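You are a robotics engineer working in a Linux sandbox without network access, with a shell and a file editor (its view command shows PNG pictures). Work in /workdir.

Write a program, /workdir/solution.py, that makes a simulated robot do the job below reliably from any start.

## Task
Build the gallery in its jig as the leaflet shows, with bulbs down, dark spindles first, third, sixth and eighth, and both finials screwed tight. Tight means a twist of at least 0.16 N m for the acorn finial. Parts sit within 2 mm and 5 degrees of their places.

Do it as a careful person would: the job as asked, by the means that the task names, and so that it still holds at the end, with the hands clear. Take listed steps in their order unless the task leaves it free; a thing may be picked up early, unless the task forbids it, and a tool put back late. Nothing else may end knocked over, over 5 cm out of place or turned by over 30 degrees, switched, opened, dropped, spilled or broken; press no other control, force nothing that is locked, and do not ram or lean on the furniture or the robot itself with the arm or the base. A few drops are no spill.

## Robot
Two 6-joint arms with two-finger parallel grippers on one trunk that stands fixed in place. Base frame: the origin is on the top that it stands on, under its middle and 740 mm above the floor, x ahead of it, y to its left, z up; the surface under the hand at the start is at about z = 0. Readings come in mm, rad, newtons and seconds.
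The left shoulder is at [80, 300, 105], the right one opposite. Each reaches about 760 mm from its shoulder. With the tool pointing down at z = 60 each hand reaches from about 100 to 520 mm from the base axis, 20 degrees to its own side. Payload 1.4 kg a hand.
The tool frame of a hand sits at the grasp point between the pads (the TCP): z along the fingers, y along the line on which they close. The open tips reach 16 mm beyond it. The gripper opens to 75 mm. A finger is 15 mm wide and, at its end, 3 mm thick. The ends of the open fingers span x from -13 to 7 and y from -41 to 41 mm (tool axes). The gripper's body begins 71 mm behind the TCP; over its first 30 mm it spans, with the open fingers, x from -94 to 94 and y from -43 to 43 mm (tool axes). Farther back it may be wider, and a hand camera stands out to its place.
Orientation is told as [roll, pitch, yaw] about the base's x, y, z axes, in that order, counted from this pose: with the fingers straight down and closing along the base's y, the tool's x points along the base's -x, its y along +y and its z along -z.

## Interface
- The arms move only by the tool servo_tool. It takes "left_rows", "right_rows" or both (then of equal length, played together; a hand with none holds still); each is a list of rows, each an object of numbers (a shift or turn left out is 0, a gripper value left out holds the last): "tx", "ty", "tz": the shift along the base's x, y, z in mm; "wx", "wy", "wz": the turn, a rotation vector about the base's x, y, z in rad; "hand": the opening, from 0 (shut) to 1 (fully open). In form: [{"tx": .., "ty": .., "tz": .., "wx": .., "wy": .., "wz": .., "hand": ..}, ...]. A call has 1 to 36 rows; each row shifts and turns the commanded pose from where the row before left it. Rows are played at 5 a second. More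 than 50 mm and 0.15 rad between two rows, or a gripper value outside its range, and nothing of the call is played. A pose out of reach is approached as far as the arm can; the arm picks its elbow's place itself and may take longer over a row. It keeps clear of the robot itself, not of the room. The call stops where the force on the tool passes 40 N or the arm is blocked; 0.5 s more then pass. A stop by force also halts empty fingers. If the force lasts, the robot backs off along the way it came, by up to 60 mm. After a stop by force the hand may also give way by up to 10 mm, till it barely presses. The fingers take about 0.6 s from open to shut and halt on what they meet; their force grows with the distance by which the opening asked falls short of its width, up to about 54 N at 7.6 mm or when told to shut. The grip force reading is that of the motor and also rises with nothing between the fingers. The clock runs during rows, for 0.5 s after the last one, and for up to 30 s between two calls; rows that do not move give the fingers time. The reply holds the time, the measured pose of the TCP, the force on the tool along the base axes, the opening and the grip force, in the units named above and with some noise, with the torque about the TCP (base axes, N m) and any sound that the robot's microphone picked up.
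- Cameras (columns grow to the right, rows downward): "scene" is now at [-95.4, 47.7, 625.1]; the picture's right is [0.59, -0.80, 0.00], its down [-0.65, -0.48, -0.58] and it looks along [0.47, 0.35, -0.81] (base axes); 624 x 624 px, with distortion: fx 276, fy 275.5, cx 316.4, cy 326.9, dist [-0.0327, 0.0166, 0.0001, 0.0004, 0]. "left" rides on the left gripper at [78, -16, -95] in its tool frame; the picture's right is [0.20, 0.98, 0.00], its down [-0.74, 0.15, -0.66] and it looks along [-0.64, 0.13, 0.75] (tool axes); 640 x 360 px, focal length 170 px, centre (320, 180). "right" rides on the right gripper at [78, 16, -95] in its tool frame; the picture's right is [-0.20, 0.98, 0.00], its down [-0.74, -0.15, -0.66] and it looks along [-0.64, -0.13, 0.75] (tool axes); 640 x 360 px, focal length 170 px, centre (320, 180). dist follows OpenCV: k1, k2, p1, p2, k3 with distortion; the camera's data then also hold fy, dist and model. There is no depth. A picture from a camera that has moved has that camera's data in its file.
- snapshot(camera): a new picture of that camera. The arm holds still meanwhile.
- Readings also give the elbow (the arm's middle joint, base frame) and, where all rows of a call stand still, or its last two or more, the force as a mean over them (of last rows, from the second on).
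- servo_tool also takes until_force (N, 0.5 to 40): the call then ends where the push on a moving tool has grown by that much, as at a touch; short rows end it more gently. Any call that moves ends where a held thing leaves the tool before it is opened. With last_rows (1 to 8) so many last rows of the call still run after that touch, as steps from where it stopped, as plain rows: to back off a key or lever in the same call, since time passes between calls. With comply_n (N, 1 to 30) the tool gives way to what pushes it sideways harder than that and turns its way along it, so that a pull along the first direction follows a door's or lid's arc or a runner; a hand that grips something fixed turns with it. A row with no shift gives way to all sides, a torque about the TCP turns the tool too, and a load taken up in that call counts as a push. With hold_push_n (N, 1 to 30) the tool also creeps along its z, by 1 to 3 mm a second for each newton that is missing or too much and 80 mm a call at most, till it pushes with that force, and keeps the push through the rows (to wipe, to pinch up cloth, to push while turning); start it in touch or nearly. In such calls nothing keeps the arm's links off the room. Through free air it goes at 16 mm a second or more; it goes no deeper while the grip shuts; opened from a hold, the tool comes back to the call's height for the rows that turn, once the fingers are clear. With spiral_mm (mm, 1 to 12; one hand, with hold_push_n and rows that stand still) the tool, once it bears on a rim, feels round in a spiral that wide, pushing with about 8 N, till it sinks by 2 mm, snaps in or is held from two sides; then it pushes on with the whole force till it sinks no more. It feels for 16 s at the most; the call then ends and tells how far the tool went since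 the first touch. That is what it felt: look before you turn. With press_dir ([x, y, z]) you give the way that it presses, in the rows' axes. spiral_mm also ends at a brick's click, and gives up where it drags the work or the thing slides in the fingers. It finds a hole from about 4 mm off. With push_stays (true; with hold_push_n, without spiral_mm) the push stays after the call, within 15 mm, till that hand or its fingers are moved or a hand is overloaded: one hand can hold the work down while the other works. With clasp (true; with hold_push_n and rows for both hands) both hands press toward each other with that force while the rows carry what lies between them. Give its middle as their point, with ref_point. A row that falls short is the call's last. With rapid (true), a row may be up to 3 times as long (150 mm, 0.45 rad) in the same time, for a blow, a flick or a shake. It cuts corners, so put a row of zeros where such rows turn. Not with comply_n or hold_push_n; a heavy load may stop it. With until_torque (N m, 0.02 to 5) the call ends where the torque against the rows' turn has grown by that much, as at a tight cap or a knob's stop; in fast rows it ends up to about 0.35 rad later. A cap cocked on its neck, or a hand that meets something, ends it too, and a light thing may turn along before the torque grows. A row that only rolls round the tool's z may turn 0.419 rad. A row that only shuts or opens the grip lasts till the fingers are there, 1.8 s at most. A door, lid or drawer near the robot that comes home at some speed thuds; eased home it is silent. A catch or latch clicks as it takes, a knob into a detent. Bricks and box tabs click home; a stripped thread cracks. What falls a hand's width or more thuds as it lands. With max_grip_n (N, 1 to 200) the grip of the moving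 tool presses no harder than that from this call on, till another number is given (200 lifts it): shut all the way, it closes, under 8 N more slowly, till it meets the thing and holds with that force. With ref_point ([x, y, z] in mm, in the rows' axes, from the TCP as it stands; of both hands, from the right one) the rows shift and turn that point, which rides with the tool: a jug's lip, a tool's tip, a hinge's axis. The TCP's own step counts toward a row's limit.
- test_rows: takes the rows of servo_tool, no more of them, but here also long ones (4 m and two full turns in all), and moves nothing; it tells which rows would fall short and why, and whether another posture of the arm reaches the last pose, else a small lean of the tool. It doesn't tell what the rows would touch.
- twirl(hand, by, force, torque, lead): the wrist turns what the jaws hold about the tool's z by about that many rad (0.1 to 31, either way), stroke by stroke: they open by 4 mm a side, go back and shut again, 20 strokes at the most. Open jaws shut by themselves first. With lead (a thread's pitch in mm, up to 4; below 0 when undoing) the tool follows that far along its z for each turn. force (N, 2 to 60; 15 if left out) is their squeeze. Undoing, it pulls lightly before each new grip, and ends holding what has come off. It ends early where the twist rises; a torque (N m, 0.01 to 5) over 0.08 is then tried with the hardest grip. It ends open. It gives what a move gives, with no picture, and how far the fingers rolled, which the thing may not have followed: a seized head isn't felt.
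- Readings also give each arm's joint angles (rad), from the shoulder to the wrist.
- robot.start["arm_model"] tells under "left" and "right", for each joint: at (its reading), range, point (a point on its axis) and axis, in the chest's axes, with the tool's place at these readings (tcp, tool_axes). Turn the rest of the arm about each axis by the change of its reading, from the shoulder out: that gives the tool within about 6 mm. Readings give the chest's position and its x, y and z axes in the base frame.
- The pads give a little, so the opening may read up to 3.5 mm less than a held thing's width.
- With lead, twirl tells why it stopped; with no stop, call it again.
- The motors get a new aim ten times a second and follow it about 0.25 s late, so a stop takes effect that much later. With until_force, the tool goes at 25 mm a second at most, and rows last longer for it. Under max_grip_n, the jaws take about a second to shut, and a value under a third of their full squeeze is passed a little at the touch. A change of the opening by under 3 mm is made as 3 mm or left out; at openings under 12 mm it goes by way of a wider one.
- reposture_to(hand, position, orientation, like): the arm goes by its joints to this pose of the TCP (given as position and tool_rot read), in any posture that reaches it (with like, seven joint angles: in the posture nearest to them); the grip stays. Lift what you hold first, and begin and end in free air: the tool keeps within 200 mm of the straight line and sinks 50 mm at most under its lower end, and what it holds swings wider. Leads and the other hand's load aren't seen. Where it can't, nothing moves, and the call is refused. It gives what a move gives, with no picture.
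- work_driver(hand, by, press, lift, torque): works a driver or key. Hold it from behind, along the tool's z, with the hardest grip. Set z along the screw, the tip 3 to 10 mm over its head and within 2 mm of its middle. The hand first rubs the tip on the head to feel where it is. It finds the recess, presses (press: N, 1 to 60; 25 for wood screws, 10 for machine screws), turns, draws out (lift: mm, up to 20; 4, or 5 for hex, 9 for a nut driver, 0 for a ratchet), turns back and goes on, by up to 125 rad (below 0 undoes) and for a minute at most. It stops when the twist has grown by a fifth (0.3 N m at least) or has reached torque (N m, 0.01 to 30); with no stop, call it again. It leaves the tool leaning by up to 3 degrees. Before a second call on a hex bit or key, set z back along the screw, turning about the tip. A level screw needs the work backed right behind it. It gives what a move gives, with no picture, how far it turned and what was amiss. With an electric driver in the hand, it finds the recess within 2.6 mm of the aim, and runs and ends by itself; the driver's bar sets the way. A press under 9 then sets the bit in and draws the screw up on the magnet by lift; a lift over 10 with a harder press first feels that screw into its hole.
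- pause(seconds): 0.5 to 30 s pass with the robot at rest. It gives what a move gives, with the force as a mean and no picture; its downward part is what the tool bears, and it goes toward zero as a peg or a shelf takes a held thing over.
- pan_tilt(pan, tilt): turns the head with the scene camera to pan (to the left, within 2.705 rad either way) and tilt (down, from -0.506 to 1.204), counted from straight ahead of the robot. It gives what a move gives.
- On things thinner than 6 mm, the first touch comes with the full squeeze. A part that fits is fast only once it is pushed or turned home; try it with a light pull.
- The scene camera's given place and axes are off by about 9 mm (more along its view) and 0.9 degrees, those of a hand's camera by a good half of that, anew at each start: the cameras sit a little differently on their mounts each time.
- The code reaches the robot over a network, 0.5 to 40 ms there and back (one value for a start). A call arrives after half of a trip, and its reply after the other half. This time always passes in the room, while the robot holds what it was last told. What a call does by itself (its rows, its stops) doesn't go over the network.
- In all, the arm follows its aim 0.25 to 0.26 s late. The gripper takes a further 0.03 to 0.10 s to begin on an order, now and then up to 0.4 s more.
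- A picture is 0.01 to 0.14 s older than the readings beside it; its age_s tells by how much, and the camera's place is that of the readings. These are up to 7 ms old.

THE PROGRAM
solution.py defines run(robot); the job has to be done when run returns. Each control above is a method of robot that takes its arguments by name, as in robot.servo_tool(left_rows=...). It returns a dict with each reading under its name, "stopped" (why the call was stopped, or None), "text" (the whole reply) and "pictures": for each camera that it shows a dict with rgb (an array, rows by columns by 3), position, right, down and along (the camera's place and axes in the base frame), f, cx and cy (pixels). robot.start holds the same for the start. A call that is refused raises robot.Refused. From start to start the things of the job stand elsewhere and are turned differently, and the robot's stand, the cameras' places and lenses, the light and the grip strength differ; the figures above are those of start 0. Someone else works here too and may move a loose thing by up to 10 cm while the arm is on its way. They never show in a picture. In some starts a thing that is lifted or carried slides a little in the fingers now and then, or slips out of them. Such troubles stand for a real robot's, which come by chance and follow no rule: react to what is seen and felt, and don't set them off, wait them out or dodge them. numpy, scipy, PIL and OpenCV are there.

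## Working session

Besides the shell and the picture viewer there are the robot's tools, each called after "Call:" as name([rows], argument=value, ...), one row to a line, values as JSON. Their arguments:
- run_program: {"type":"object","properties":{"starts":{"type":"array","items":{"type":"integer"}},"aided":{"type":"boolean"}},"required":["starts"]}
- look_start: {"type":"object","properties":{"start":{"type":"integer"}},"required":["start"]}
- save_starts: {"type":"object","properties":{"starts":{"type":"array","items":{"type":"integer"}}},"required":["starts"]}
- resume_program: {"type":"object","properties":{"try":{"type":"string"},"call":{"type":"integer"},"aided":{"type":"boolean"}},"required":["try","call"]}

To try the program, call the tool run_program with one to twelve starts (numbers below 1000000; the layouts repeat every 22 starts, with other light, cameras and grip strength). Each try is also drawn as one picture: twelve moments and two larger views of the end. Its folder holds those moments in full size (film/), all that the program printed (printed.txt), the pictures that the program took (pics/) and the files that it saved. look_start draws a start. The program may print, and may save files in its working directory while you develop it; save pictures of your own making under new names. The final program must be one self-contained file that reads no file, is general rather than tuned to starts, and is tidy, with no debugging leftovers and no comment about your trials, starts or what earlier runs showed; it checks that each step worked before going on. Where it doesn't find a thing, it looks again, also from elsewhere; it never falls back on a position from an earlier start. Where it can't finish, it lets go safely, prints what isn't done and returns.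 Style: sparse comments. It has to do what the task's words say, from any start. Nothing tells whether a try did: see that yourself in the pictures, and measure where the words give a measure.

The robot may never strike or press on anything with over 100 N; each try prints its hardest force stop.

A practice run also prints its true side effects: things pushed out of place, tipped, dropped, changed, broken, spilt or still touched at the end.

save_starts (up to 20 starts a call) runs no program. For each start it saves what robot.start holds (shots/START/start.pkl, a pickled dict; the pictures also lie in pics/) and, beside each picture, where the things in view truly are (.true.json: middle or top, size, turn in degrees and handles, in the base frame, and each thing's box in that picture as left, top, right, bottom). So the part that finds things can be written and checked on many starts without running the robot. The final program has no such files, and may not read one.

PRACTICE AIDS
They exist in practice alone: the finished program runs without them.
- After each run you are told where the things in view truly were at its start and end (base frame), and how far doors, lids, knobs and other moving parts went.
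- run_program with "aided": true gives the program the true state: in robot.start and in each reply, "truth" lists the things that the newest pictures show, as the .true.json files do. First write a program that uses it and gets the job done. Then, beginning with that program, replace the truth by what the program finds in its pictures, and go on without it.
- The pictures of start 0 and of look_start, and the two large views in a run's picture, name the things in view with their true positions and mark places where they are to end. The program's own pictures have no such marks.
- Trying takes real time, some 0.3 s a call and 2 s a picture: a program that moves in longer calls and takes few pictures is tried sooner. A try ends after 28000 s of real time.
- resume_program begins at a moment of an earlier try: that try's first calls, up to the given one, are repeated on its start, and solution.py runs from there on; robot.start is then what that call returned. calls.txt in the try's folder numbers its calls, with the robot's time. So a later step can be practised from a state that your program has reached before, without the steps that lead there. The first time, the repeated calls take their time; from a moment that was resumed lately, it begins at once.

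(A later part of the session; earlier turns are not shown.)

```bash
cd /workdir; cat src/g_search.py src/h_scout.py
```

```text
# ---------------------------------------------------------------- finding things in pictures

TABLE = np.array([(-60, -360), (740, 920)])
LEVELS = {'board': BOARD_TOP, 'stand': BOARD_TOP, 'jig': JIG_TOP}
SMALL = ('spindle', 'post', 'finial')


def lying(tilt, radius, middle):
    return pose(Z * radius) @ spin(Y * tilt) @ pose(Z * -middle)


# How things rest: a small one on whatever is under it, a large one above the table.
RESTS = {'spindle': [lying(0, 39, 39), lying(1.59, 7.7, 39)],
         'post': [lying(0, 30, 30), lying(1.57, 11.7, 30)],
         'finial': [lying(0, 14, 14), lying(1.57, 13.7, 14), lying(1.91, 12.9, 14)],
         'foot rail': [pose(), pose(Z * BOARD_TOP)], 'top rail': [pose(), pose(Z * BOARD_TOP)]}


def on_table(points):
    return (np.abs(points[:, :2] - TABLE.mean(0)) < np.ptp(TABLE, axis=0) / 2).all(1)


def around(spot, radius):
    return lambda points: norm(points[:, :2] - spot[:2]) < radius


def level(things, points):
    """The height of the table, or of the board or jig on it, under these points."""
    z = np.zeros(len(points))
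    for thing in things:
        if thing.kind in LEVELS:
            inside = np.abs(carry(inv(thing.T), points * [1, 1, 0]))[:, :2] < thing.shape.boxes[0][1, :2]
            z[inside.all(1)] = LEVELS[thing.kind]
    return z


def corners(T, solid, grow):
    drum = [(np.cos(a), np.sin(a), z) for a in np.arange(8) * np.pi / 4 for z in (-1, 1)]
    return carry(T, solid[:3] + (solid[3:6] + grow) * np.array(drum if solid[6] else list(product((-1, 1), repeat=3))))


def mask_known(view, things):
    """Hides the robot and the known things from a search, but not what stands on them."""
    known = np.zeros_like(view.mask)
    for thing in sorted(things, key=lambda t: t.kind not in LEVELS):
        for k, solid in enumerate(thing.shape.solids):
            view.paint(known, corners(thing.T, solid, 2.5), 1)
            if k == 0 and thing.kind in LEVELS:
                view.paint(known, corners(thing.T, solid, -3)[1::2] + 3 * Z, 0)
    for solid in FRAME:
        view.paint(known, corners(pose(), solid, 6), 1)
    view.mask, view.maps = view.mask | known, {}


def tone(views, point):
    """Brightness, redness and yellowness at a point, as most views show them."""
    tones = [view.sample(view.tones, view.project(point)[0][None, None])[0, 0]
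             for view in views if view.shows(*view.project(point))]
    return np.median([(t[0], t[1] / t[0], t[2] / t[0]) for t in tones] or [(0, 0, 0)], axis=0)


def blob_seeds(views, things, rests, wanted, rng):
    """Rows (x, y, yaw, rest, rise, pitch) around the spots where edges of all directions gather."""
    x, y = np.meshgrid(*(np.arange(lo, hi, 5) for lo, hi in TABLE.T))
    points = np.c_[x.ravel(), y.ravel(), np.zeros(x.size)]
    points[:, 2] = level(things, points) + 18
    got, seen = 0, 0
    for view in views:
        pixels, depth = view.project(points)
        shown = view.shows(pixels, depth)
        column, row = np.where(shown, pixels.T + 0.5, 0).astype(int)
        got, seen = got + shown * np.sort(view.edge_map(5)[:, row, column], 0)[:5].mean(0), seen + shown
    lively = (got / (seen + 0.5) * wanted(points)).astype(np.float32)
    peaks = np.nonzero((lively > 0) & (lively == cv2.dilate(lively.reshape(x.shape), np.ones((7, 7))).ravel()))[0]
    if not len(peaks):
        return np.zeros((0, 6))
    count = min(50000, 8000 * len(peaks))
    spots = points[rng.choice(peaks[np.argsort(-lively[peaks])[:30]], count), :2] + rng.normal(size=(count, 2)) * 14
    propped = (rng.random((count, 1)) < 0.3) * rng.normal((4, 0), (4, 0.3), (count, 2))
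    return np.c_[spots, rng.uniform(-np.pi, np.pi, count), rng.integers(len(rests), size=count), propped]


def line_seeds(views, shape, rests, wanted, rng):
    """Such rows that each lay a level edge of the shape on an edge in a picture."""
    marks, rows = shape.marks[(np.abs(shape.marks[:, 5]) < 0.01) & (shape.marks[:, 12] == Shape.RIM)], []
    for view in views:
        strength, angle = view.lines()
        row, column = np.nonzero(strength > 0.5)
        k = rng.choice(np.arange(len(row)), 150000 // len(views) * (len(row) > 0))
        mark, rest = rng.choice(marks, len(k)), rng.integers(len(rests), size=len(k))
        pixels, normal, z = np.c_[column[k], row[k]], angle[row[k], column[k]], mark[:, 2] + rests[rest, 2, 3]
        a, b = view.onto(pixels, z), view.onto(pixels + np.c_[-np.sin(normal), np.cos(normal)], z)
        yaw = heading((b - a).T) - heading(mark[:, 3:5].T) + np.pi * rng.integers(2, size=len(k))
        origin = a[:, :2] @ [1, 1j] - mark[:, :2] @ [1, 1j] * np.exp(1j * yaw)
        rows.append(np.c_[origin.real, origin.imag, yaw, rest, np.zeros((len(k), 2))])
    rows = np.vstack(rows)
    return rng.permutation(rows[on_table(rows) & wanted(rows)])[:40000]


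def search(kind, views, things, wanted, rng):
    """Where a shape's edges fit the views, the best first: merit, pose and its doubt. wanted tells where to seek."""
    shape, rests, small = SHAPES[kind], np.array(RESTS.get(kind, [pose()])), kind in SMALL

    def posed(rows):
        x, y, yaw, rest, rise, pitch = rows.T
        c, s, cp, sp = np.cos(yaw), np.sin(yaw), np.cos(pitch), np.sin(pitch)
        rest = rests[rest.astype(int)]
        R = np.moveaxis([[c * cp, -s, c * sp], [s * cp, c, s * sp], [-sp, 0 * c, cp]], 2, 0)
        T, middle = rest.copy(), rest[:, :3] @ np.r_[shape.middle, 1] * small
        T[:, :3, 3] -= middle
        T[:, :3] = R @ T[:, :3]
        T[:, :3, 3] += middle + np.c_[x, y, rise + level(things, rows[:, :3]) * small]
        return T

    def merit(rows, blur, edges):
        poses, every = posed(rows), max(1, shape.count // edges)
        got, seen = sum(view.merit(shape, poses, blur, every) for view in views)
        return got / (seen + 0.2) * np.where(rows[:, 5] == 0, 1, 0.88) * wanted(rows)

    rows = blob_seeds(views, things, rests, wanted, rng) if small else line_seeds(views, shape, rests, wanted, rng)
    if not len(rows):
        return []
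    rows = rows[np.argsort(-merit(rows, 2 if small else 3, 70))]
    for keep, blur, mm in ((500, 2, 5), (250, 2, 4), (120, 2, 3), (70, 1, 2), (40, 1, 1.5), (30, 1, 1), (30, 1, 0.6)):
        rows = rows[:10 * keep]
        cells = np.c_[rows[:, :2] // 14, rows[:, 3], rows[:, 5] == 0, np.round(posed(rows)[:, :2, 2 * small] / 0.7)]
        rows = rows[np.sort(np.unique(cells, axis=0, return_index=True)[1])][:keep]
        steps = rng.normal(size=(len(rows), 24, 6)) * [1, 1, 1 / shape.radius, 0, 0.6, 0.03] * rng.choice((0.4, 1, 3), (24, 1))
        steps[rows[:, 5] == 0, :, 4:] = 0
        if not small:
            steps[:, 16:] = 10 * steps[:, 16:, :1] * np.c_[np.cos(rows[:, 2]), np.sin(rows[:, 2]), 0 * rows[:, :4]][:, None]
        steps[:, 0] = 0
        tries = rows[:, None] + mm * steps
        merits = merit(tries.reshape(-1, 6), blur, 70 if keep > 70 else 200).reshape(len(rows), -1)
        order = np.argsort(-merits.max(1))
        rows = tries[order, merits.argmax(1)[order]]
    room, inner, found = Room(things), shape.middle + (shape.cloud[::3] - shape.middle) * 0.8, []
    for value, row, T in zip(merits.max(1)[order], rows, posed(rows)):
        _, red, yellow = tone(views, carry(T, shape.middle))
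        wooden = not small or kind == 'spindle' or yellow > 0.12 and (kind == 'post' or red > 0.3)
        if value > 0.1 and wooden and room.clearance(carry(T, inner)) > -1:
            found.append((value, T, resting(shape, T, 3, row[5] != 0) if small else doubt(4, 0.2, 0.001, 0.02)))
    return found


def resting(shape, T, mm, propped=False):
    """The doubt in the pose of a turned part that rests within some mm of T."""
    R, flat_out = T[:3, :3], lean(T) > 0.8
    angles = (0.15, 0.15) if propped else (0.12, 0.08 if shape is SHAPES['finial'] else 0.02) if flat_out else (0.01, 0.01)
    M = lever(-R @ shape.middle) @ np.block([[EYE, 0 * EYE], [0 * EYE, R]])
    return M @ np.diag(np.array([mm, mm, 2.5 if propped else 0.4, *angles, 1e-4]) ** 2) @ M.T


# ---------------------------------------------------------------- looking about

# Bearing from straight ahead to the arm's own side, radius, height, tilt, roll, sway and opening.
SURVEY = {'left': [(0, 280, 210, 0.35, 0, 0, 75), (-0.9, 300, 210, 0.35, -0.7, 0, 30), (-0.7, 300, 210, 0.35, 1.2, -0.3, 75),
                   (-0.1, 320, 210, 0.4, -1.3, 0.3, 50), (0.2, 230, 290, 0.8, -0.3, 0, 75), (0.6, 300, 210, 0.35, -1.2, 0, 50),
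                   (0.7, 380, 200, 0.42, 0.4, 0, 30), (0.9, 200, 200, 0.3, 0, 0, 75), (1.3, 380, 200, 0.42, 0.2, 0, 75),
                   (1.7, 330, 210, 0.35, -1.1, 0.3, 50)],
          'right': [(0, 280, 210, 0.35, 0, 0, 75), (-0.9, 300, 210, 0.35, -0.7, 0, 30), (-0.7, 300, 210, 0.35, 1.2, -0.3, 75),
                    (-0.4, 230, 290, 0.8, -0.3, 0, 75), (-0.1, 320, 210, 0.4, -1.3, 0.3, 50)]}
PARK = {'left': (1.0, 220, 220, 0.45, 0, 0), 'right': (0, 200, 220, 0.45, 0, 0)}
GONE = 0.45


def stance(side, bearing, radius, z, tilt, roll, sway):
    R = turn(Z * bearing * side)
    return pose(base_of(side) + R @ X * radius + Z * z, R @ turn(Y * -tilt) @ turn(X * sway * side) @ turn(Z * roll * side) @ DOWN)


def rating(sights):
    """The mean match over some sights."""
    match, share = np.array([*sights, (0, 0.05)]).T
    return match @ share / share.sum()


class Scout:
    """Moves the arms through free air and keeps track of where things are."""

    def __init__(self, robot):
        self.robot, self.world = robot, World()
        self.arms = [Arm(robot, self.world, name) for name in ('left', 'right')]
        self.active = self.arms[0]

    def new(self, kind):
        return self.world.enlist(Thing(kind))

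    def known(self, *but):
        return [t for t in self.world.things if t.arm is None and t not in but]

    def room(self, arm, *but, more=()):
        return Room([*self.known(*but), *more], [other for other in self.arms if other not in (arm, self.active)])

    def park(self, arm):
        self.travel(arm, stance(arm.side, *PARK[arm.name]))

    def use(self, arm):
        """Parks the other arm. An arm's first pictures tell how it truly stands."""
        if arm is not self.active:
            self.park(self.active)
            self.active = arm
        if not arm.ready:
            sights = [sight for view in self.sweep(arm) for sight in self.world.review(view, self.known() + [None]).values()]
            arm.ready = rating(sights) > SEEN

    def try_travel(self, arm, T, width=None):
        """Returns whether there was a free way to T."""
        goal, width = arm.aim(T), width if arm.held is None else None
        load = [] if arm.held is None else [carry(arm.held.T, arm.held.shape.cloud[::2])]
        legs = leeway(goal) > 0 and route(arm, self.room(arm), goal, {round(width or arm.width), round(arm.width)}, load)
        for k, leg in enumerate(legs or []):
            if leg and not arm.follow(leg, 1 if 0 < k < len(legs) - 1 else 0.7, width=width if k == 1 else None):
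                raise Trouble('the arm was stopped on its way')
        if legs:
            arm.relax()
        return bool(legs)

    def travel(self, arm, T, width=None):
        if not self.try_travel(arm, T, width):
            raise Trouble('there is no free way for the arm')

    def study(self, view):
        seen = self.world.absorb(view, self.world.things)
        for thing in self.world.things:
            thing.match, thing.share = seen.get(thing, (0, 0))
        return view

    def look(self, arm):
        return self.study(arm.snapshot())

    def sweep(self, arm):
        """Pictures of the whole table from high above it."""
        return [arm.snapshot() for *way, width in SURVEY[arm.name] if self.try_travel(arm, stance(arm.side, *way), width)]

    def peek(self, arm, spot, asides, distance=110):
        """Pictures of a spot from close by, each from as far to that side as the arm can go."""
        out, views = heading(spot - base_of(arm.side)), []
        for aside in asides:
            room = self.room(arm)
            for more, share, tilt in product((0, 50, 100), (1, 0.6, 0.3, 0), np.arange(0.25, 1.05, 0.1)):
                R = turn(Z * (out + aside * share)) @ turn(Y * -tilt) @ DOWN
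                H = pose(spot - R[:, 2] * (more + max(distance, (110 - spot[2]) / np.cos(tilt))), R)
                if leeway(arm.aim(H)) > 0.06 and room.hand_clearance(H, arm.side, FULL_OPEN) > 20 and self.try_travel(arm, H, FULL_OPEN):
                    views.append(self.look(arm))
                    break
        return views

    def pick_out(self, thing, views, wanted):
        """Gives a thing the pose that fits the views best. Returns its match and share in each view."""
        world, thing.T = self.world, None
        for view in views:
            world.review(view, [])
            mask_known(view, self.known())
        before, tried, best = world.remember(), [], (0, world.remember(), {})
        for merit, T, cov in search(thing.kind, views, self.known(), wanted, world.rng):
            middle = carry(T, thing.shape.middle)
            if len(tried) < 4 and all(norm(middle - other) > 10 or abs(T[:3, 2] @ axis) < 0.9 for other, axis in tried):
                tried.append((middle, T[:3, 2]))
                world.put(thing, T, cov)
                sights = {view: sight for view in views for sight in world.review(view, [thing]).values()}
                score = rating(sights.values()) + 2 * merit
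                if score > best[0] and abs(thing.middle[2] - middle[2]) < 6:
                    best = score, world.remember(), sights
                world.recall(before)
        world.recall(best[1])
        return best[2]

    def find(self, arm, thing, views, wanted=on_table):
        """Seeks a thing in the views, and makes sure of it from close by. New pictures are added to the views."""
        refused, small = [], thing.kind in SMALL

        def left_over(points):
            return np.all([wanted(points), *(~near(points) for near in refused)], axis=0)

        for _ in range(4 if views else 0):
            sights = self.pick_out(thing, views, left_over)
            if thing.T is None or not small and rating(sights.values()) > 0.7:
                break
            spot, thing.T = thing.middle, None
            close = self.peek(arm, spot, (-0.8, 0, 0.8), 110 if small else 190)
            views += close
            sights = self.pick_out(thing, views, around(spot, 35 if small else 70))
            if rating(sorted(sights[view] for view in close if view in sights)[-2:]) > SEEN:
                break
            thing.T = None
            refused.append(around(spot, 25))
        return thing.T is not None

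    def find_from_above(self, things):
        """Finds large things with the head's camera."""
        view = View(self.robot.snapshot(camera='scene')['pictures']['scene'])
        for thing in things:
            for _, T, _ in search(thing.kind, [view], self.known(), on_table, self.world.rng)[:1]:
                self.world.put(thing, T, doubt(18, 0.2, 0.001, 0.025))

    def locate(self, thing):
        """Finds a thing anew: near where it was last seen, else all over the table and with either arm."""
        arm, spot = self.active, thing.last_seen
        if spot is not None:
            spot = np.r_[spot[:2], 20]
            if self.find(arm, thing, self.peek(arm, spot, (-1, -0.3, 0.3, 1), 190), around(spot, 170)):
                return
        for arm in (arm, *(other for other in self.arms if other is not arm and arm.held is None), arm):
            self.use(arm)
            if self.find(arm, thing, self.sweep(arm)):
                return
        raise Trouble(f'the {thing.kind} is not to be found')

    def trace(self, base):
        """Finds a jig or a stand anew, with all that sits on it."""
        world, old = self.world, base.T
        riders = [(t, inv(old) @ t.T) for t in self.known(base) if t.base is base]
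        base.lose()
        for rider, _ in riders:
            rider.T = None
        try:
            self.locate(base)
        finally:
            if base.T is None:
                base.T = old
            if base.T[:3, 0] @ old[:3, 0] < 0:
                base.T = base.T @ flat(0, 0, 0, np.pi)
            for rider, local in riders:
                world.put(rider, base.T @ local, doubt(0.7, 0.3, 0.01, 0.005), on=rider.on)
```

```bash
cd /workdir; cat src/i_hands.py src/j_builder.py
```

```text
# ---------------------------------------------------------------- taking and fitting

HOVER = 14


class Seat:
    """A place on a thing or on the table. What is put there first meets it by entry higher up, at the touch points."""

    def __init__(self, on, local, entry=0.0, touch=(0,)):
        self.on, self.local, self.entry, self.touch = on, local, entry, np.outer(touch, X)

    @property
    def T(self):
        return self.local if self.on is None else self.on.T @ self.local

    def misfit(self, thing):
        """How far a thing is beside and above this seat, and by how much it leans."""
        here = inv(self.T) @ thing.place
        points = carry(here, self.touch * np.sign(here[0, 0])) - self.touch
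        return norm(points[:, :2]).max(), points[:, 2].max(), lean(here)

    def holds(self, thing):
        return thing.T is not None and thing.arm is None and (np.abs(self.misfit(thing)) < (2, 1.6, 0.08)).all()


def rise_over(thing, H):
    """How far the fingers have to rise from the grasp H to clear the thing."""
    near = carry(thing.place, thing.shape.cloud)
    near = near[norm((near - H[:3, 3])[:, :2]) < 50]
    return (near[:, 2].max() - carry(H, FINGER_TIP)[:, 2].min() + 8) / approach(H)[2]


def to_take(arm, room, thing, grip):
    """The cost of taking a thing with this grip, and the symmetry that goes with it. None where it can't be done."""
    poses = thing.T @ SYMMETRIES[thing.kind] @ grip.T
    rise = max(rise_over(thing, poses[poses[:, 2, 2].argmin()]), thing.sunk + HOVER)
    found = stance_for(arm, room, poses, grip.width + WIDE, (0, min(rise / 2, 15), rise))
    return found and (found[0], SYMMETRIES[thing.kind][found[1]])


def to_fit(arm, room, kind, seat, grasp, width):
    top = seat.entry + HOVER
    found = stance_for(arm, room, seat.T @ TURNS[kind] @ grasp, width + AJAR, (0, 15, top / 2, top), seat.T[:3, 3] + Z * seat.entry)
    return found and (found[0], TURNS[kind][found[1]])


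def cheapest(options, count=1):
    return dict(sorted(options.items(), key=lambda item: item[1][0])[:count])


class Hands(Scout):
    """Takes things and puts them into their seats."""

    def takes(self, thing, ways, stand_in=None):
        """Those of the ways (arm, grip) in which a thing can be taken, with the cost added."""
        rooms = {arm: self.room(arm, thing, more=[stand_in or thing]) for arm in self.arms}
        found = {(arm, grip): to_take(arm, rooms[arm], stand_in or thing, grip) for arm, grip in ways}
        return {way: (ways[way][0] + take[0], take[1]) for way, take in found.items() if take}

    def fits(self, thing, seat, ways):
        rooms = {arm: self.room(arm, thing) for arm in self.arms}
        found = {(arm, grip): to_fit(arm, rooms[arm], thing.kind, seat, grip.T, grip.width) for arm, grip in ways}
        return {way: (ways[way][0] + fit[0], ways[way][1]) for way, fit in found.items() if fit}

    def stops(self, thing):
        """Free places where a thing can be put down for a while."""
        known, kind = self.known(thing), thing.kind
        room, spots = self.room(self.active, thing), []
        ring = np.array([turn(Z * a)[:, 0] for a in np.arange(12) * np.pi / 6])
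        for arm, bearing, radius in product(self.arms, np.arange(-1.2, 1.7, 0.15), (260, 310, 360, 410)):
            spot = base_of(arm.side) + turn(Z * bearing * arm.side)[:, 0] * radius
            patch = spot + np.vstack([ring * 25, ring * 50])
            heights = level(known, patch)
            if np.ptp(heights) == 0 and heights[0] < JIG_TOP and on_table(spot + ring * 90).all():
                spot[2] = heights[0]
                free = min(room.clearance(spot + ring * r + Z * r * 0.6, 0, r * 0.55) / r for r in (12, 30, 60, 100, 150))
                spots.append((abs(radius - 330) / 400 + norm(spot - thing.middle) / 1500 - 4 * free, spot))
        chosen = []
        for _, spot in sorted(spots, key=lambda s: s[0]):
            if len(chosen) < 5 and all(norm(spot - other) > 90 for other in chosen):
                chosen.append(spot)
        rests = [(rest, 12 if lean(rest) > 0.8 else 1) for rest in RESTS[kind][kind == 'spindle':2]] if kind in SMALL else [(pose(), 12)]
        seats = [Seat(None, flat(*spot, 2 * np.pi * k / count) @ rest) for spot in chosen for rest, count in rests for k in range(count)]
        if kind == 'spindle':
            seats += [seat for stand in known if stand.kind == 'stand' for seat in rack(stand)]
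        return [seat for seat in seats if room.clearance(carry(shifted(seat.T, Z * (seat.entry + 6)), thing.shape.cloud)) > 4]

    def plan(self, thing, seat):
        """Arm, grip, symmetry and where to go: to the seat, or else to a stop where the thing can be taken anew."""
        ways = {(arm, grip): (grip.cost + 1.5 * (arm is not self.active), None) for arm in self.arms for grip in GRIPS[thing.kind]}
        options = []
        for limit in (1.5, np.inf):
            takes = self.takes(thing, {way: known for way, known in ways.items() if known[0] < limit})
            options = [(cost, *way, S, seat) for way, (cost, S) in self.fits(thing, seat, takes).items()]
            if any(option[0] < 4 for option in options):
                break
        if takes and not any(option[0] < 10 for option in options):
            takes, onward = cheapest(takes, 10), cheapest(self.fits(thing, seat, ways), 24)
            for stop in self.stops(thing):
                for way, (cost, S) in cheapest(self.fits(thing, stop, takes)).items():
                    stand_in = Thing(thing.kind)
                    stand_in.T = stop.T
                    rest = min([again for again, _ in self.takes(thing, onward, stand_in).values()], default=50)
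                    options.append((0.5 * cost + rest + 3, *way, S, stop))
        if not options:
            raise Trouble(f'there is no grasp for the {thing.kind}')
        return min(options, key=lambda option: option[0])[1:]

    def confirm(self, arm, thing):
        """Looks whether a thing is still where it is believed to be."""
        base = thing.base
        if base is thing and thing.kind not in LEVELS:
            self.world.loosen(thing, doubt(1.5, 0, 0, 0.005))
        self.look(arm)
        if base.kind in LEVELS and rating((t.match, t.share) for t in self.known() if t.base is base) < GONE:
            self.trace(base)
            raise Trouble(f'the {base.kind} had been moved')
        if thing.kind in GRIPS and arm.held is None and thing.match < GONE:
            thing.lose()
            raise Trouble(f'the {thing.kind} is not where it was')

    def take(self, arm, thing, grip, S):
        def over(height):
            H = thing.T @ S @ grip.T
            H = shifted(H, approach(H) * height)
            return arm.eased(H, H[:3, 3])

        rise = rise_over(thing, over(0))
        headroom = carry(thing.T, thing.shape.cloud)[:, 2].max() + 25 - over(rise)[2, 3]
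        if headroom > 30:
            self.travel(arm, arm.true(raised(arm.aim(over(rise)), arm.side, headroom))[0], grip.width + WIDE)
            self.confirm(arm, thing)
        self.travel(arm, over(rise), grip.width + WIDE)
        self.confirm(arm, thing)
        if norm(gap(arm.tool, over(rise))[:3]) > 2.5:
            arm.go(over(rise))
        arm.steer(over(4), step=10)
        self.confirm(arm, thing)
        for _ in range(3):
            miss = arm.steer(over(0))
            if miss is None or norm(miss[:3]) < 0.9:
                break
        ideal, before, lift = inv(grip.T), arm.tool, max(thing.sunk + HOVER, 20)
        arm.grip(0)
        if abs(arm.width - grip.width + 1.2) > 3:
            arm.grip(grip.width + WIDE)
            arm.go(over(rise))
            thing.lose()
            raise Trouble(f'the fingers have missed the {thing.kind}')
        T = nudged(ideal, gap(ideal, inv(before) @ thing.T @ S) * [1, 0, 1, 0, 1, 0])
        self.world.put(thing, T, np.diag(np.array([0.7, 0.4, 0.6, 0.01, 0.012, 0.01]) ** 2), arm=arm)
        arm.held, arm.hold, thing.sunk = thing, grip, 0
        H = shifted(arm.tool, Z * lift)
        arm.go(arm.eased(H, H[:3, 3]), step=8)

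    def slacken(self, thing, mm, rad):
        """Allows for a held thing having slid, mostly downward, and swung between the pads."""
        M, down = lever(thing.T[:3, 3] - Z * 9), thing.arm.tool[2, :3] * [1, 0, 1]
        cov = np.diag(np.array([mm / 3, mm / 20, mm / 3, rad / 8, rad, rad / 8]) ** 2)
        cov[:3, :3] += np.outer(down, down) * mm ** 2
        self.world.loosen(thing, M @ cov @ M.T)

    def regard(self, arm):
        """Looks at the thing in the hand. Returns whether it has slid there."""
        world, thing, view = self.world, arm.held, arm.snapshot()
        before, trials = world.remember(), []
        for mm, rad, handicap in ((0.3, 0.01, 0), (4, 0.12, 0.05), (9, 0.4, 0.08)):
            if not trials or trials[-1][0] < (0.93 if mm < 5 else 0.7):
                world.recall(before)
                self.slacken(thing, mm, rad)
                self.study(view)
                trials.append((thing.match - handicap, handicap > 0, world.remember()))
        _, slid, memory = max(trials, key=lambda trial: trial[0])
        world.recall(memory)
        return slid

    def fit(self, arm, seat):
        """Brings the held thing to a seat, feels it in, presses it home and lets go."""
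        thing, grip = arm.held, arm.hold

        def over(height, aside=np.zeros(3)):
            T = shifted(seat.T @ S, Z * height + aside)
            return arm.eased(T @ inv(thing.T), T[:3, 3])

        def height():
            return carry(thing.place, thing.shape.middle)[2] - carry(seat.T, thing.shape.middle)[2]

        def press(to, aside):
            arm.go(nudged(over(to, aside), arm.allowance), step=2.5)
            return height() - to

        for _ in range(3):
            found = to_fit(arm, self.room(arm), thing.kind, seat, inv(thing.T), grip.width)
            if not found:
                raise Trouble(f'the {thing.kind} is held badly')
            S = found[1]
            self.travel(arm, over(seat.entry + HOVER))
            if not self.regard(arm):
                break
        if seat.on is not None and rating((t.match, t.share) for t in self.known() if t.base is seat.on.base) < GONE:
            self.confirm(arm, seat.on)
        aside = np.zeros(3)
        for attempt in range(12 if seat.entry else 0):
            aside = spiral(attempt - 1) * 0.55
            arm.steer(over(seat.entry + 4.5, aside), step=5)
            self.regard(arm)
            for _ in range(5):
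                arm.steer(over(seat.entry + 2, aside))
                if norm((carry(thing.place, seat.touch) - carry(seat.T @ S, seat.touch) - aside)[:, :2]).max() < 0.7:
                    break
            if press(seat.entry - 4, aside) < 1.4:
                break
            self.slacken(thing, 0.6, 0.02)
        else:
            if seat.entry:
                arm.go(over(seat.entry + HOVER), step=5)
                raise Trouble(f'the {thing.kind} does not go in')
            arm.steer(over(3), step=5)
        snags, home = 0, -3.5 if seat.entry else -1.5
        while snags < 8:
            goal = max(height() - 6, home)
            short = press(goal, aside)
            if goal == home and height() < 1:
                break
            if short > 2.5:
                snags += 1
                aside = spiral(snags) * 0.7
                press(height() + 3, aside)
        left = height()
        press(max(left + 1.5, -0.5), aside)
        self.let_go(arm, seat, S, left)

    def let_go(self, arm, seat, S, left):
        thing, H = arm.held, arm.tool
        H, arm.held = shifted(H, approach(H) * rise_over(thing, H)), None
        tilt, yaw = (0.02, 1e-4) if thing.kind in SMALL else (0.004, 0.004)
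        cov = doubt(0.5, 1.5 + max(left, 0) / 2, tilt, yaw) if seat.entry else resting(thing.shape, seat.T, 2)
        self.world.put(thing, seat.T @ S, cov, on=seat.on)
        thing.sunk = seat.entry
        arm.grip(arm.hold.width + AJAR)
        arm.go(arm.eased(H, H[:3, 3]), step=10)
        self.look(arm)
        if seat.entry and not (thing.match > SEEN and seat.holds(thing)):
            self.peek(arm, thing.middle, [0])
        if not seat.entry or thing.match < GONE:
            thing.lose()

    def set_down(self, arm):
        """Puts the held thing down at the best stop."""
        thing, room = arm.held, self.room(arm)
        found = [(to_fit(arm, room, thing.kind, stop, inv(thing.T), arm.hold.width), stop) for stop in self.stops(thing)]
        found = [(fit[0] + 3 * lean(stop.T), stop) for fit, stop in found if fit]
        if not found:
            raise Trouble(f'there is no place to put the {thing.kind} down')
        self.fit(arm, min(found, key=lambda item: item[0])[1])

    def install(self, thing, seat):
        """Brings a thing into its seat, in as many goes as it takes."""
        failures = 0
        while not seat.holds(thing):
            try:
                if thing.T is None:
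                    self.locate(thing)
                elif thing.arm is None:
                    arm, grip, S, target = self.plan(thing, seat)
                    self.use(arm)
                    self.take(arm, thing, grip, S)
                    self.fit(arm, target)
                    failures += 1
                elif failures % 2:
                    self.fit(thing.arm, seat)
                else:
                    self.set_down(thing.arm)
            except Trouble as trouble:
                print('trouble:', trouble)
                failures += 1
                if failures > 10:
                    raise
            if failures > 12:
                raise Trouble(f'the {thing.kind} does not stay in its place')


def spiral(k):
    return turn(Z * k * 2.4)[:, 0] * np.sqrt(k + 1) * (k > 0)


def rack(stand):
    return [Seat(stand, flat(x, y, RACK_TOP - TENON), TENON) for x, y in RACK_HOLES]


# ---------------------------------------------------------------- the job

DARK_PLACES = (0, 2, 5, 7)
THREAD, PITCH, TIGHT = 6.0, 1.0, 0.28
NOTCH = 0.15


class Builder(Hands):
    """Builds the gallery in the leaflet's order."""

    def survey(self):
        world, (left, right) = self.world, self.arms
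        for arm in self.arms:
            arm.follow([raised(arm.q, arm.side, 40)])
        right.follow([joints(stance(right.side, *PARK['right']), right.side)])
        views, left.ready = self.sweep(left), True
        self.jig, stand = self.new('jig'), self.new('stand')
        self.find_from_above([self.jig, stand])
        sights = [world.review(view, self.known() + [None]) for view in views]
        for thing in (self.jig, stand):
            if rating(seen[thing] for seen in sights if thing in seen) < SEEN and not self.find(left, thing, views):
                self.locate(thing)
        self.spindles = [self.new('spindle') for _ in RACK_HOLES]
        for spindle, seat in zip(self.spindles, rack(stand)):
            world.put(spindle, seat.T, doubt(0.7, 0.3, 0.02, 1e-4), on=stand)
            spindle.sunk = seat.entry
        for view in views:
            world.review(view, self.spindles)
        shades = self.shades(views)
        self.find(left, self.new('leaflet'), views)
        self.foot, self.top, board = self.new('foot rail'), self.new('top rail'), self.new('board')
        self.posts, self.finials = [self.new('post') for _ in RODS], [self.new('finial') for _ in RODS]
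        for thing in (self.foot, self.top, board, *self.posts, *self.finials):
            if not self.find(left, thing, views) and thing is not board:
                self.locate(thing)
        if shades is None:
            shades = self.shades(self.peek(self.active, stand.middle, (-0.8, 0, 0.8), 170))
        if shades is None:
            raise Trouble('dark and pale spindles cannot be told apart')
        self.dark, self.pale = shades

    def shades(self, views):
        """The dark and the pale spindles, or None where the views leave that open."""
        light = np.array([tone(views, carry(spindle.T, Z * 55))[0] for spindle in self.spindles])
        order, count = np.argsort(light), len(DARK_PLACES)
        if light.min() > 0 and light[order[count]] > 1.2 * light[order[count - 1]]:
            return [self.spindles[k] for k in order[:count]], [self.spindles[k] for k in order[count:]]
        return None

    def sweep_for(self, finial, seat):
        """Arm, grip and the azimuths of the longest clockwise stroke that can be made on a finial."""
        best, angles = (0,), np.arange(3 * np.pi, -np.pi, -NOTCH)
        for arm, grip in product(self.arms, GRIPS['finial'][:len(STEEP)]):
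            room, stroke, last = self.room(arm, finial), [], None
            for angle in angles:
                H = seat.T @ flat(0, 0, 0, angle) @ grip.T
                q, up = arm.aim(H), arm.aim(shifted(H, Z * 10))
                if min(leeway(q), leeway(up)) < 0.07 or q[2] < 0.7 or room.hand_clearance(H, arm.side, grip.width + WIDE) < 1:
                    stroke = []
                    continue
                stroke, last = [*stroke, angle] if stroke and np.abs(q - last).max() < 0.5 else [angle], q
                merit = (len(stroke) - 3) / (1 + grip.cost + (arm is not self.active))
                if merit > best[0]:
                    best = merit, arm, grip, stroke
        if len(best) == 1:
            raise Trouble('the finial is out of reach for screwing')
        return best[1:]

    def screw(self, finial, seat):
        """Turns a finial down stroke by stroke, until the twist has grown by TIGHT over that of the free thread."""
        arm, grip, stroke = self.sweep_for(finial, seat)
        self.use(arm)

        def at(angle, lift=0.0):
            H = seat.T @ flat(0, 0, max(seat.misfit(finial)[1], 0) + lift, angle) @ grip.T
            return arm.eased(H, H[:3, 3])

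        def swing_through(angles, lift=0.0, **options):
            return arm.play([chain(arm.aim(at(angle, lift)), arm.side)[0] for angle in angles], **options)

        rise, ajar = rise_over(finial, at(stroke[0])), grip.width + WIDE - 2
        self.travel(arm, at(stroke[0], rise), ajar)
        self.confirm(arm, finial)
        arm.go(at(stroke[0]), step=8)
        free, excess, turned, most = [], 0.0, 0.0, (seat.misfit(finial)[1] / PITCH + 3) * 2 * np.pi
        while excess < TIGHT and turned < most:
            self.look(arm)
            arm.go(at(stroke[0]))
            arm.grip(0)
            angle, twists, wary = stroke[0], [], excess > 0.06
            while angle > stroke[-1] + 0.03 and (excess < TIGHT or not twists):
                near = seat.misfit(finial)[1] < 1.5
                step = min(0.1 if wary or excess > 0.06 else 0.25 if near else 0.42, angle - stroke[-1])
                count = int(step / 0.142) + 1
                finial.T = shifted(finial.T, -Z * min(step / 2 / np.pi * PITCH, max(seat.misfit(finial)[1], 0)))
                if not swing_through(angle - step * np.arange(1, count + 1) / count, -0.7):
                    break
                angle, turned = angle - step, turned + step
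                twist = arm.torque[2] + np.cross(arm.tool[:3, 3] - seat.T[:3, 3], arm.force)[2] / 1000
                before = [m for a, m in free if abs(a - angle) < 0.3] or [m for _, m in free + twists] or [0.1]
                excess = twist - np.median(before)
                twists.append((angle, twist))
                print(f'   screw {turned:.2f} az {angle:.2f} twist {twist:.3f} excess {excess:.3f} z {seat.misfit(finial)[1]:.2f}', arm.force, arm.width)
            free += twists if excess < 0.06 else []
            arm.grip(ajar)
            self.world.loosen(finial, doubt(0.2, 0.4, 0.005, 0))
            if excess < TIGHT:
                swing_through(np.linspace(angle, stroke[0], int((stroke[0] - angle) / 0.14) + 2)[1:])
        self.look(arm)
        arm.go(at(angle, rise), step=10)
        self.look(arm)
        return excess >= TIGHT and seat.holds(finial)

    def fasten(self, finial, seat):
        perch = Seat(seat.on, seat.local @ pose(Z * THREAD), seat.entry - THREAD)
        for _ in range(4):
            if finial.T is None or finial.on is not seat.on:
                self.install(finial, perch)
            try:
                if self.screw(finial, seat):
                    return
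            except Trouble as trouble:
                print('trouble:', trouble)
        raise Trouble('the finial does not get tight')

    def nearest(self, things, point):
        return min(things, key=lambda t: np.inf if t.T is None else norm(t.middle - point))

    def steps(self):
        """Name, parts to choose from and seat of each step."""
        foot, rim = self.foot, FOOT_HIGH + POST_HIGH
        yield 'foot rail', [foot], Seat(self.jig, flat(0, 0, JIG_TOP), 9, RODS)
        ends = carry(foot.T, np.outer(RODS, X))
        way = 1 if norm(ends[0] - base_of(self.active.side)) > norm(ends[1] - base_of(self.active.side)) else -1
        for k in range(len(HOLES))[::way]:
            yield f'spindle {k + 1}', self.dark if k in DARK_PLACES else self.pale, Seat(foot, flat(HOLES[k], 0, FOOT_HIGH - TENON), TENON)
        for k, x in enumerate(RODS):
            yield f'post {k + 1}', self.posts, Seat(foot, flat(x, 0, FOOT_HIGH), ROD_HIGH - FOOT_HIGH)
        yield 'top rail', [self.top], Seat(foot, flat(0, 0, rim), ROD_HIGH - rim, RODS)
        for k, x in enumerate(RODS):
            yield f'finial {k + 1}', self.finials, Seat(foot, flat(x, 0, rim + TOP_HIGH), ROD_HIGH - rim - TOP_HIGH)

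    def build(self):
        self.done = getattr(self, 'done', {})
        for name, parts, seat in self.steps():
            if name in self.done:
                continue
            used = [thing for thing, _ in self.done.values()]
            thing = self.nearest([t for t in parts if t not in used], base_of(self.active.side))
            if thing.kind == 'finial':
                self.fasten(thing, seat)
            else:
                self.install(thing, seat)
            self.done[name] = thing, seat
            checkpoint(self, name)
```

```bash
cd /workdir; cat dev/build.py dev/devlib.py dev/exp_base.py dev/full.py dev/mock.py dev/mont.py
```

```text
import sys,glob,os
def source(extra=()):
    return ''.join(open(f).read() for f in sorted(glob.glob('/workdir/src/[a-y]_*.py'))+list(extra))
if __name__=='__main__':
    open('/workdir/solution.py','w').write(source(['/workdir/dev/'+f for f in sys.argv[1:]]).rstrip()+'\n')
import pickle,time,os,copy
np.set_printoptions(precision=2,suppress=True,linewidth=200)
def overlay(view,world,k=2,box=None,things=None):
    im=view.rgb.copy(); im[view.mask>0]=(im[view.mask>0]*.6).astype(np.uint8)+np.uint8([0,0,40]); im=cv2.resize(im,None,fx=k,fy=k,interpolation=cv2.INTER_CUBIC)
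    for t in things or world.things:
        e=Edges.of(view,t.shape,t.place,[(o.shape,o.place) for o in world.things if o is not t])
        col=(0,255,255) if (t.match or 0)>.45 else (255,0,255)
        for a,b in zip(e.pixels,e.normal):
            d=b[::-1]*[1,-1]*.6*k; c=(a+.5)*k-.5
            cv2.line(im,tuple(np.round((c-d)*16).astype(int)),tuple(np.round((c+d)*16).astype(int)),col,1,cv2.LINE_AA,4)
    if box: im=im[box[1]*k:box[3]*k,box[0]*k:box[2]*k]
    return im[::-1,::-1].copy()
def from_truth(truth):
    out=[]
    for t in truth:
        if 'yaw' not in t: continue
        n=t['name']; x,y,z=t['centre']; yaw=np.radians(t['yaw']); lo=t['foot_top_z'][0]
        if t['tilt']>3: continue
        if n=='gallery jig': out.append(('jig',flat(x,y,0,yaw),n))
        elif 'board' in n: out.append(('stand' if 'right' in n else 'board',flat(x,y,0,yaw+np.pi/2),n))
        else:
            for k in ('foot rail','top rail','spindle','post','finial'):
                if k in n: out.append((k,flat(x,y,lo,yaw),n))
    return out
LOG=open("log.txt","w",buffering=1); _print=print
def print(*a,file=None,**k): _print(*a,file=LOG,**k)
class Spy:
    def __init__(s,robot): s._r=robot; s.start=robot.start; s.Refused=robot.Refused; s.n=0; s.truth=robot.start.get('truth'); s.t=0
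    def __getattr__(s,name):
        if name.startswith('_'): raise AttributeError(name)
        f=getattr(s._r,name)
        def call(**k):
            r=f(**k); s.n+=1; s.t=r.get('time',s.t)
            if 'truth' in r: s.truth=r['truth']
            if r.get('stopped'): print('  [%d] stopped:'%s.n,r['stopped'])
            for l in r['text'].split('\n'):
                if l and not l.startswith(('left_','right_','time','chest','head pan','left joints allow','right joints allow','stopped','picture','left picture','right picture')) and name!='snapshot': print('  [%d]'%s.n,l[:300])
            return r
        return call
class Pk(pickle.Pickler):
    def persistent_id(s,o):
        if isinstance(o,Spy): return ('spy',)
        if isinstance(o,View): return ('none',)
        if isinstance(o,Shape):
            for k,v in SHAPES.items():
                if v is o: return ('shape',k)
        if isinstance(o,type) and globals().get(o.__name__) is o and o.__module__==Spy.__module__: return ('cls',o.__name__)
class Up(pickle.Unpickler):
    def persistent_load(s,p): return s.spy if p[0]=='spy' else None if p[0]=='none' else SHAPES[p[1]] if p[0]=='shape' else globals()[p[1]]
def save(job,name):
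    with open(name.replace(' ','_')+'.pkl','wb') as f: Pk(f).dump((job.robot.n,job))
    print('CHECKPOINT',name,'call',job.robot.n,'t %.0f'%job.robot.t)
checkpoint=save
def restore(robot,path):
    u=Up(open(path,'rb')); u.spy=Spy(robot); u.spy.n,job=u.load()
    for a in job.arms:
        if robot is not None and a.name+'_position' in robot.start: a.read(robot.start)
    return job
NL=[0,None]; _study=Scout.study; MR=np.array([1,1,1,1e3,1e3,1e3])
def dev_study(s,v):
    a=v.arm; C0=a.camera()[0]; h0=a.held and a.held.T; _study(s,v); again=NL[1] is v; NL[0]+=not again; NL[1]=v
    print('  %s %d [%d] t%.0f'%('also' if again else 'look',NL[0],s.robot.n,s.robot.t),(gap(C0,v.T)*MR).round(1),' '.join('%s%s%.0f'%('*'*(t is a.held),t.kind[:2],t.match*100) for t in s.world.things if t.share>.05),'' if a.held is None else (gap(h0,a.held.T)*MR).round(1))
    if not again: cv2.imwrite('ov%03d.jpg'%NL[0],overlay(v,s.world)[...,::-1])
    return v
Scout.study=dev_study
_pick=Scout.pick_out
def dev_pick(s,t,views,wanted):
    t0=time.process_time(); r=_pick(s,t,views,wanted)
    print('PICK',t.kind,'none' if t.T is None else '%s axis %s lean %.0f rating %.2f'%(t.middle.round(),t.T[:3,2 if t.kind in SMALL else 0],np.degrees(lean(t.T)),rating(r.values())),' '.join('%.0f'%(100*m) for m,_ in r.values()),'%.1fs'%(time.process_time()-t0)); return r
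Scout.pick_out=dev_pick
_plan=Hands.plan
def dev_plan(s,t,seat):
    t0=time.process_time(); a,g,S,to=r=_plan(s,t,seat); H=t.T@S@g.T
    print('PLAN',t.kind,t.middle.round(),'lean %.0f'%np.degrees(lean(t.T)),a.name,'tilt %.0f cost %.1f'%(np.degrees(g.tilt),g.cost),'z',H[:3,2],'yz %.2f'%H[2,1],'direct' if to is seat else 'STOP %s %s'%(to.T[:3,3].round(),to.T[:3,2]),'%.1fs'%(time.process_time()-t0)); return r
Hands.plan=dev_plan
_go=Arm.go
def dev_go(a,T,step=15,**k):
    r=_go(a,T,step,**k)
    if step==2.5: print('    press [%d] to z %.1f miss'%(a.robot.n,T[2,3]),(gap(T,a.tool)*MR).round(1),'F',a.force.round(),'w',a.width)
    return r
Arm.go=dev_go
_let=Hands.let_go
def dev_let(s,a,seat,S,left):
    t=a.held; _let(s,a,seat,S,left); print('LETGO',t.kind,'left %.1f'%left,'lost' if t.T is None else np.round(seat.misfit(t),2),'match %.2f'%t.match)
Hands.let_go=dev_let
_sw=Builder.sweep_for
def dev_sw(s,f,seat):
    a,g,st=r=_sw(s,f,seat); print('STROKE',a.name,'tilt %.0f span %.2f'%(np.degrees(g.tilt),st[0]-st[-1])); return r
Builder.sweep_for=dev_sw
def timed(f):
    def g(*a,**k):
        t=time.process_time(); r=f(*a,**k); t=time.process_time()-t
        if t>1.5: print('   slow',f.__name__,'%.1f'%t)
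        return r
    return g
route=timed(route)
def get(job,kind): return [t for t in job.world.things if t.kind==kind]
def tell(job,word):
    for t in job.robot.truth or []:
        if word in t['name']: print('   truth',t['name'],t['centre'],t.get('yaw'),t.get('tilt'))
def say(a,tag): print('  ',tag,'tool',a.tool[:3,3],'lag',gap(a.sent,a.reading)[:3],'F',a.force,'M',a.torque,'w',a.width,a.reply[a.name+'_grasp_force'])
RESUME=None
def run(robot):
    if RESUME: J=restore(robot,RESUME)
    else:
        J=Builder(Spy(robot)); J.survey(); save(J,'survey')
    try: J.build()
    except Trouble as e:
        import traceback; traceback.print_exc(file=LOG); _print('FAILED',e)
    J.park(J.active)
    _print('done',len(J.done),'t',J.robot.t)
import sys,json,glob; sys.path.insert(0,'/workdir/dev')
def layout(st):
    T={}
    for k in (st%22,st%22+22):
      for f in glob.glob(f'/workdir/shots/{k}/pics/*.true.json'):
        J=json.load(open(f))
        for t in (J if isinstance(J,list) else J['things']):
            if 'yaw' in t: T[(t['name'],round(t['centre'][0]/30),round(t['centre'][1]/30))]=t
    return list(T.values())
class Mock:
    class Refused(Exception): pass
    def __init__(s,st):
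        d=pickle.load(open(f'/workdir/shots/{st}/start.pkl','rb')); s.truth=layout(st); s.t=0; s.w={'left':75.,'right':75.}; s.T={}; s.stop=0; s.mz=0
        for h in s.w:
            r,p,y=d[h+'_tool_rot']; s.T[h]=pose(d[h+'_position'],turn(Z*y)@turn(Y*p)@turn(X*r)@DOWN)
        s.start=s.reply(); s.start['pictures']=d['pictures']
    def reply(s):
        from scipy.spatial.transform import Rotation as Ro
        r=dict(stopped=None,text='',time=s.t,truth=s.truth)
        for h in s.w:
            r.update({h+'_position':s.T[h][:3,3].tolist(),h+'_tool_rot':Ro.from_matrix(s.T[h][:3,:3]@DOWN).as_euler('xyz').tolist(),h+'_grip_width':s.w[h],h+'_ft_force':[0,0,0],h+'_wrist_torque':[0,0,max(0,s.mz-6*2*np.pi)*.8],h+'_grasp_force':0})
        return r
    def servo_tool(s,left_rows=None,right_rows=None,**k):
        for h,rows in(('left',left_rows),('right',right_rows)):
            for r in rows or []:
                d=np.array([r.get(x,0) for x in('tx','ty','tz','wx','wy','wz')]); assert norm(d[:3])<=50 and (norm(d[3:])<=.15 or k.get('rapid')),d
                s.T[h]=nudged(s.T[h],d); s.t+=.2; q=joints(s.T[h],1 if h=='left' else -1)
                if leeway(q)<-.02: print('MOCK out of reach',h,q)
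                if 'hand' in r: s.w[h]=r['hand']*75 if r['hand']>0 else s.stop
                if s.w[h]==s.stop: s.mz-=d[5]
        s.t+=.5; return s.reply()
def mockify():
    Arm.snapshot=lambda a: None
    def study(s,v):
        NL[0]+=1
        for t in s.world.things: t.match=t.share=1
    Scout.study=study; take=Hands.take; screw=Builder.screw; lose=Thing.lose
    def tk(s,arm,thing,grip,*a,**k): s.robot._r.stop=grip.width-1; return take(s,arm,thing,grip,*a,**k)
    def sc(s,*a): s.robot._r.mz=0; return screw(s,*a)
    def ls(t): t.was=t.place; lose(t)
    def loc(s,t):
        T=t.was
        if t.kind=='finial' and lean(T)>1: T=flat(*t.last_seen[:2],level(s.known(),t.last_seen[None])[0],heading(T[:3,2]))@RESTS['finial'][2]
        s.world.put(t,T,doubt(1,1,.01,.01))
    Hands.take=tk; Builder.screw=sc; Thing.lose=ls; Scout.locate=loc
def mock_job(st,turn_by=0):
    m=Mock(st); J=Builder(Spy(m)); w=J.world; L,R=J.arms; L.ready=R.ready=True
    for a in J.arms: a.follow([raised(a.q,a.side,40)])
    R.follow([joints(stance(-1,*PARK['right']),-1)])
    seen=[]
    def add(kind,T,**k):
        if any(kind==a and norm(b-T[:3,3])<20 for a,b in seen): return
        seen.append((kind,T[:3,3])); t=J.new(kind); w.put(t,T,doubt(1,1,.01,.01),**k); return t
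    for kind,T,n in from_truth(m.truth):
        if kind!='spindle': add(kind,T)
    J.jig=get(J,'jig')[0]
    for t in m.truth:
        if t['tilt']>3:
            kind='post' if 'post' in t['name'] else 'finial'; x,y,z=t['centre']; out=heading(np.array([x-60,y-300]))
            yaw=np.radians(LYING.get((st%22,round(x/100)),np.degrees(out)))+turn_by
            add(kind,flat(x,y,0,yaw)@RESTS[kind][1+(t['tilt']>100)] if t['tilt']>60 else flat(x,y,z,yaw)@spin(Y*np.radians(t['tilt']))@pose(-14*Z))
        if 'leaflet' in t['name']: add('leaflet',flat(*t['centre'][:2],0,np.radians(t['yaw']))@pose(-29*Y))
    if not get(J,'leaflet'): add('leaflet',flat(J.jig.T[0,3]+260,J.jig.T[1,3],0,-np.pi/2))
    sp=[t for t in m.truth if 'spindle' in t['name']]; P=np.array([t['centre'] for t in sp]); J.spindles,J.dark,J.pale=[],[],[]
    if not get(J,'stand'): add('stand',flat(P[:,0].min()+100,P[:,1].min(),0))
    for t in sp:
        o=add('spindle',flat(*t['centre'][:2],12),on=get(J,'stand')[0])
        if o: o.sunk=9; (J.dark if 'dark' in t['name'] else J.pale).append(o)
    J.foot,J.top,J.posts,J.finials=get(J,'foot rail')[0],get(J,'top rail')[0],get(J,'post'),get(J,'finial')
    return J
LYING={(0,4):-21,(1,3):90,(2,6):-25,(2,3):99,(7,4):-9,(7,3):86,(7,1):100}
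if __name__=='__main__':
    import os; os.makedirs('/tmp/mock',exist_ok=True); os.chdir('/tmp/mock')
    exec(open('/workdir/solution.py').read()); mockify()
    def checkpoint(*a): pass
    def print(*a,**k):
        if not str(a[0]).startswith(('   ','LETGO')): _print(*a,flush=True)
    for st in sys.argv[1:]:
        print('=====',st); J=mock_job(int(st)); print([len(x) for x in (J.dark,J.pale,J.posts,J.finials)])
        try: J.build()
        except Exception as e:
            import traceback; _print(traceback.format_exc()[-600:])
        print('time %.0f'%J.robot.t,'calls',J.robot.n,'looks',NL[0]); NL[0]=0
import sys
from PIL import Image, ImageDraw
def mont(files,out,cols=2,scale=1.0,rot=True,crop=None):
    ims=[]
    for f in files:
        im=Image.open(f).convert('RGB')
        if crop: im=im.crop(crop)
        if rot and 'scene' not in f: im=im.rotate(180)
        im=im.resize((int(im.width*scale),int(im.height*scale)),Image.BICUBIC)
        ImageDraw.Draw(im).text((3,3),f.split('/')[-1],fill=(255,0,255))
        ims.append(im)
    w=max(i.width for i in ims);h=max(i.height for i in ims)
    W=Image.new('RGB',(w*cols,h*((len(ims)+cols-1)//cols)))
    for i,im in enumerate(ims): W.paste(im,((i%cols)*w,(i//cols)*h))
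    W.save(out)
if __name__=='__main__':
    import argparse
    p=argparse.ArgumentParser(); p.add_argument('files',nargs='+'); p.add_argument('-o',default='/tmp/m.png'); p.add_argument('-c',type=int,default=2); p.add_argument('-s',type=float,default=1); p.add_argument('-n',action='store_true'); p.add_argument('--crop',default=None)
    a=p.parse_args(); mont(a.files,a.o,a.c,a.s,not a.n,tuple(map(int,a.crop.split(','))) if a.crop else None)
```

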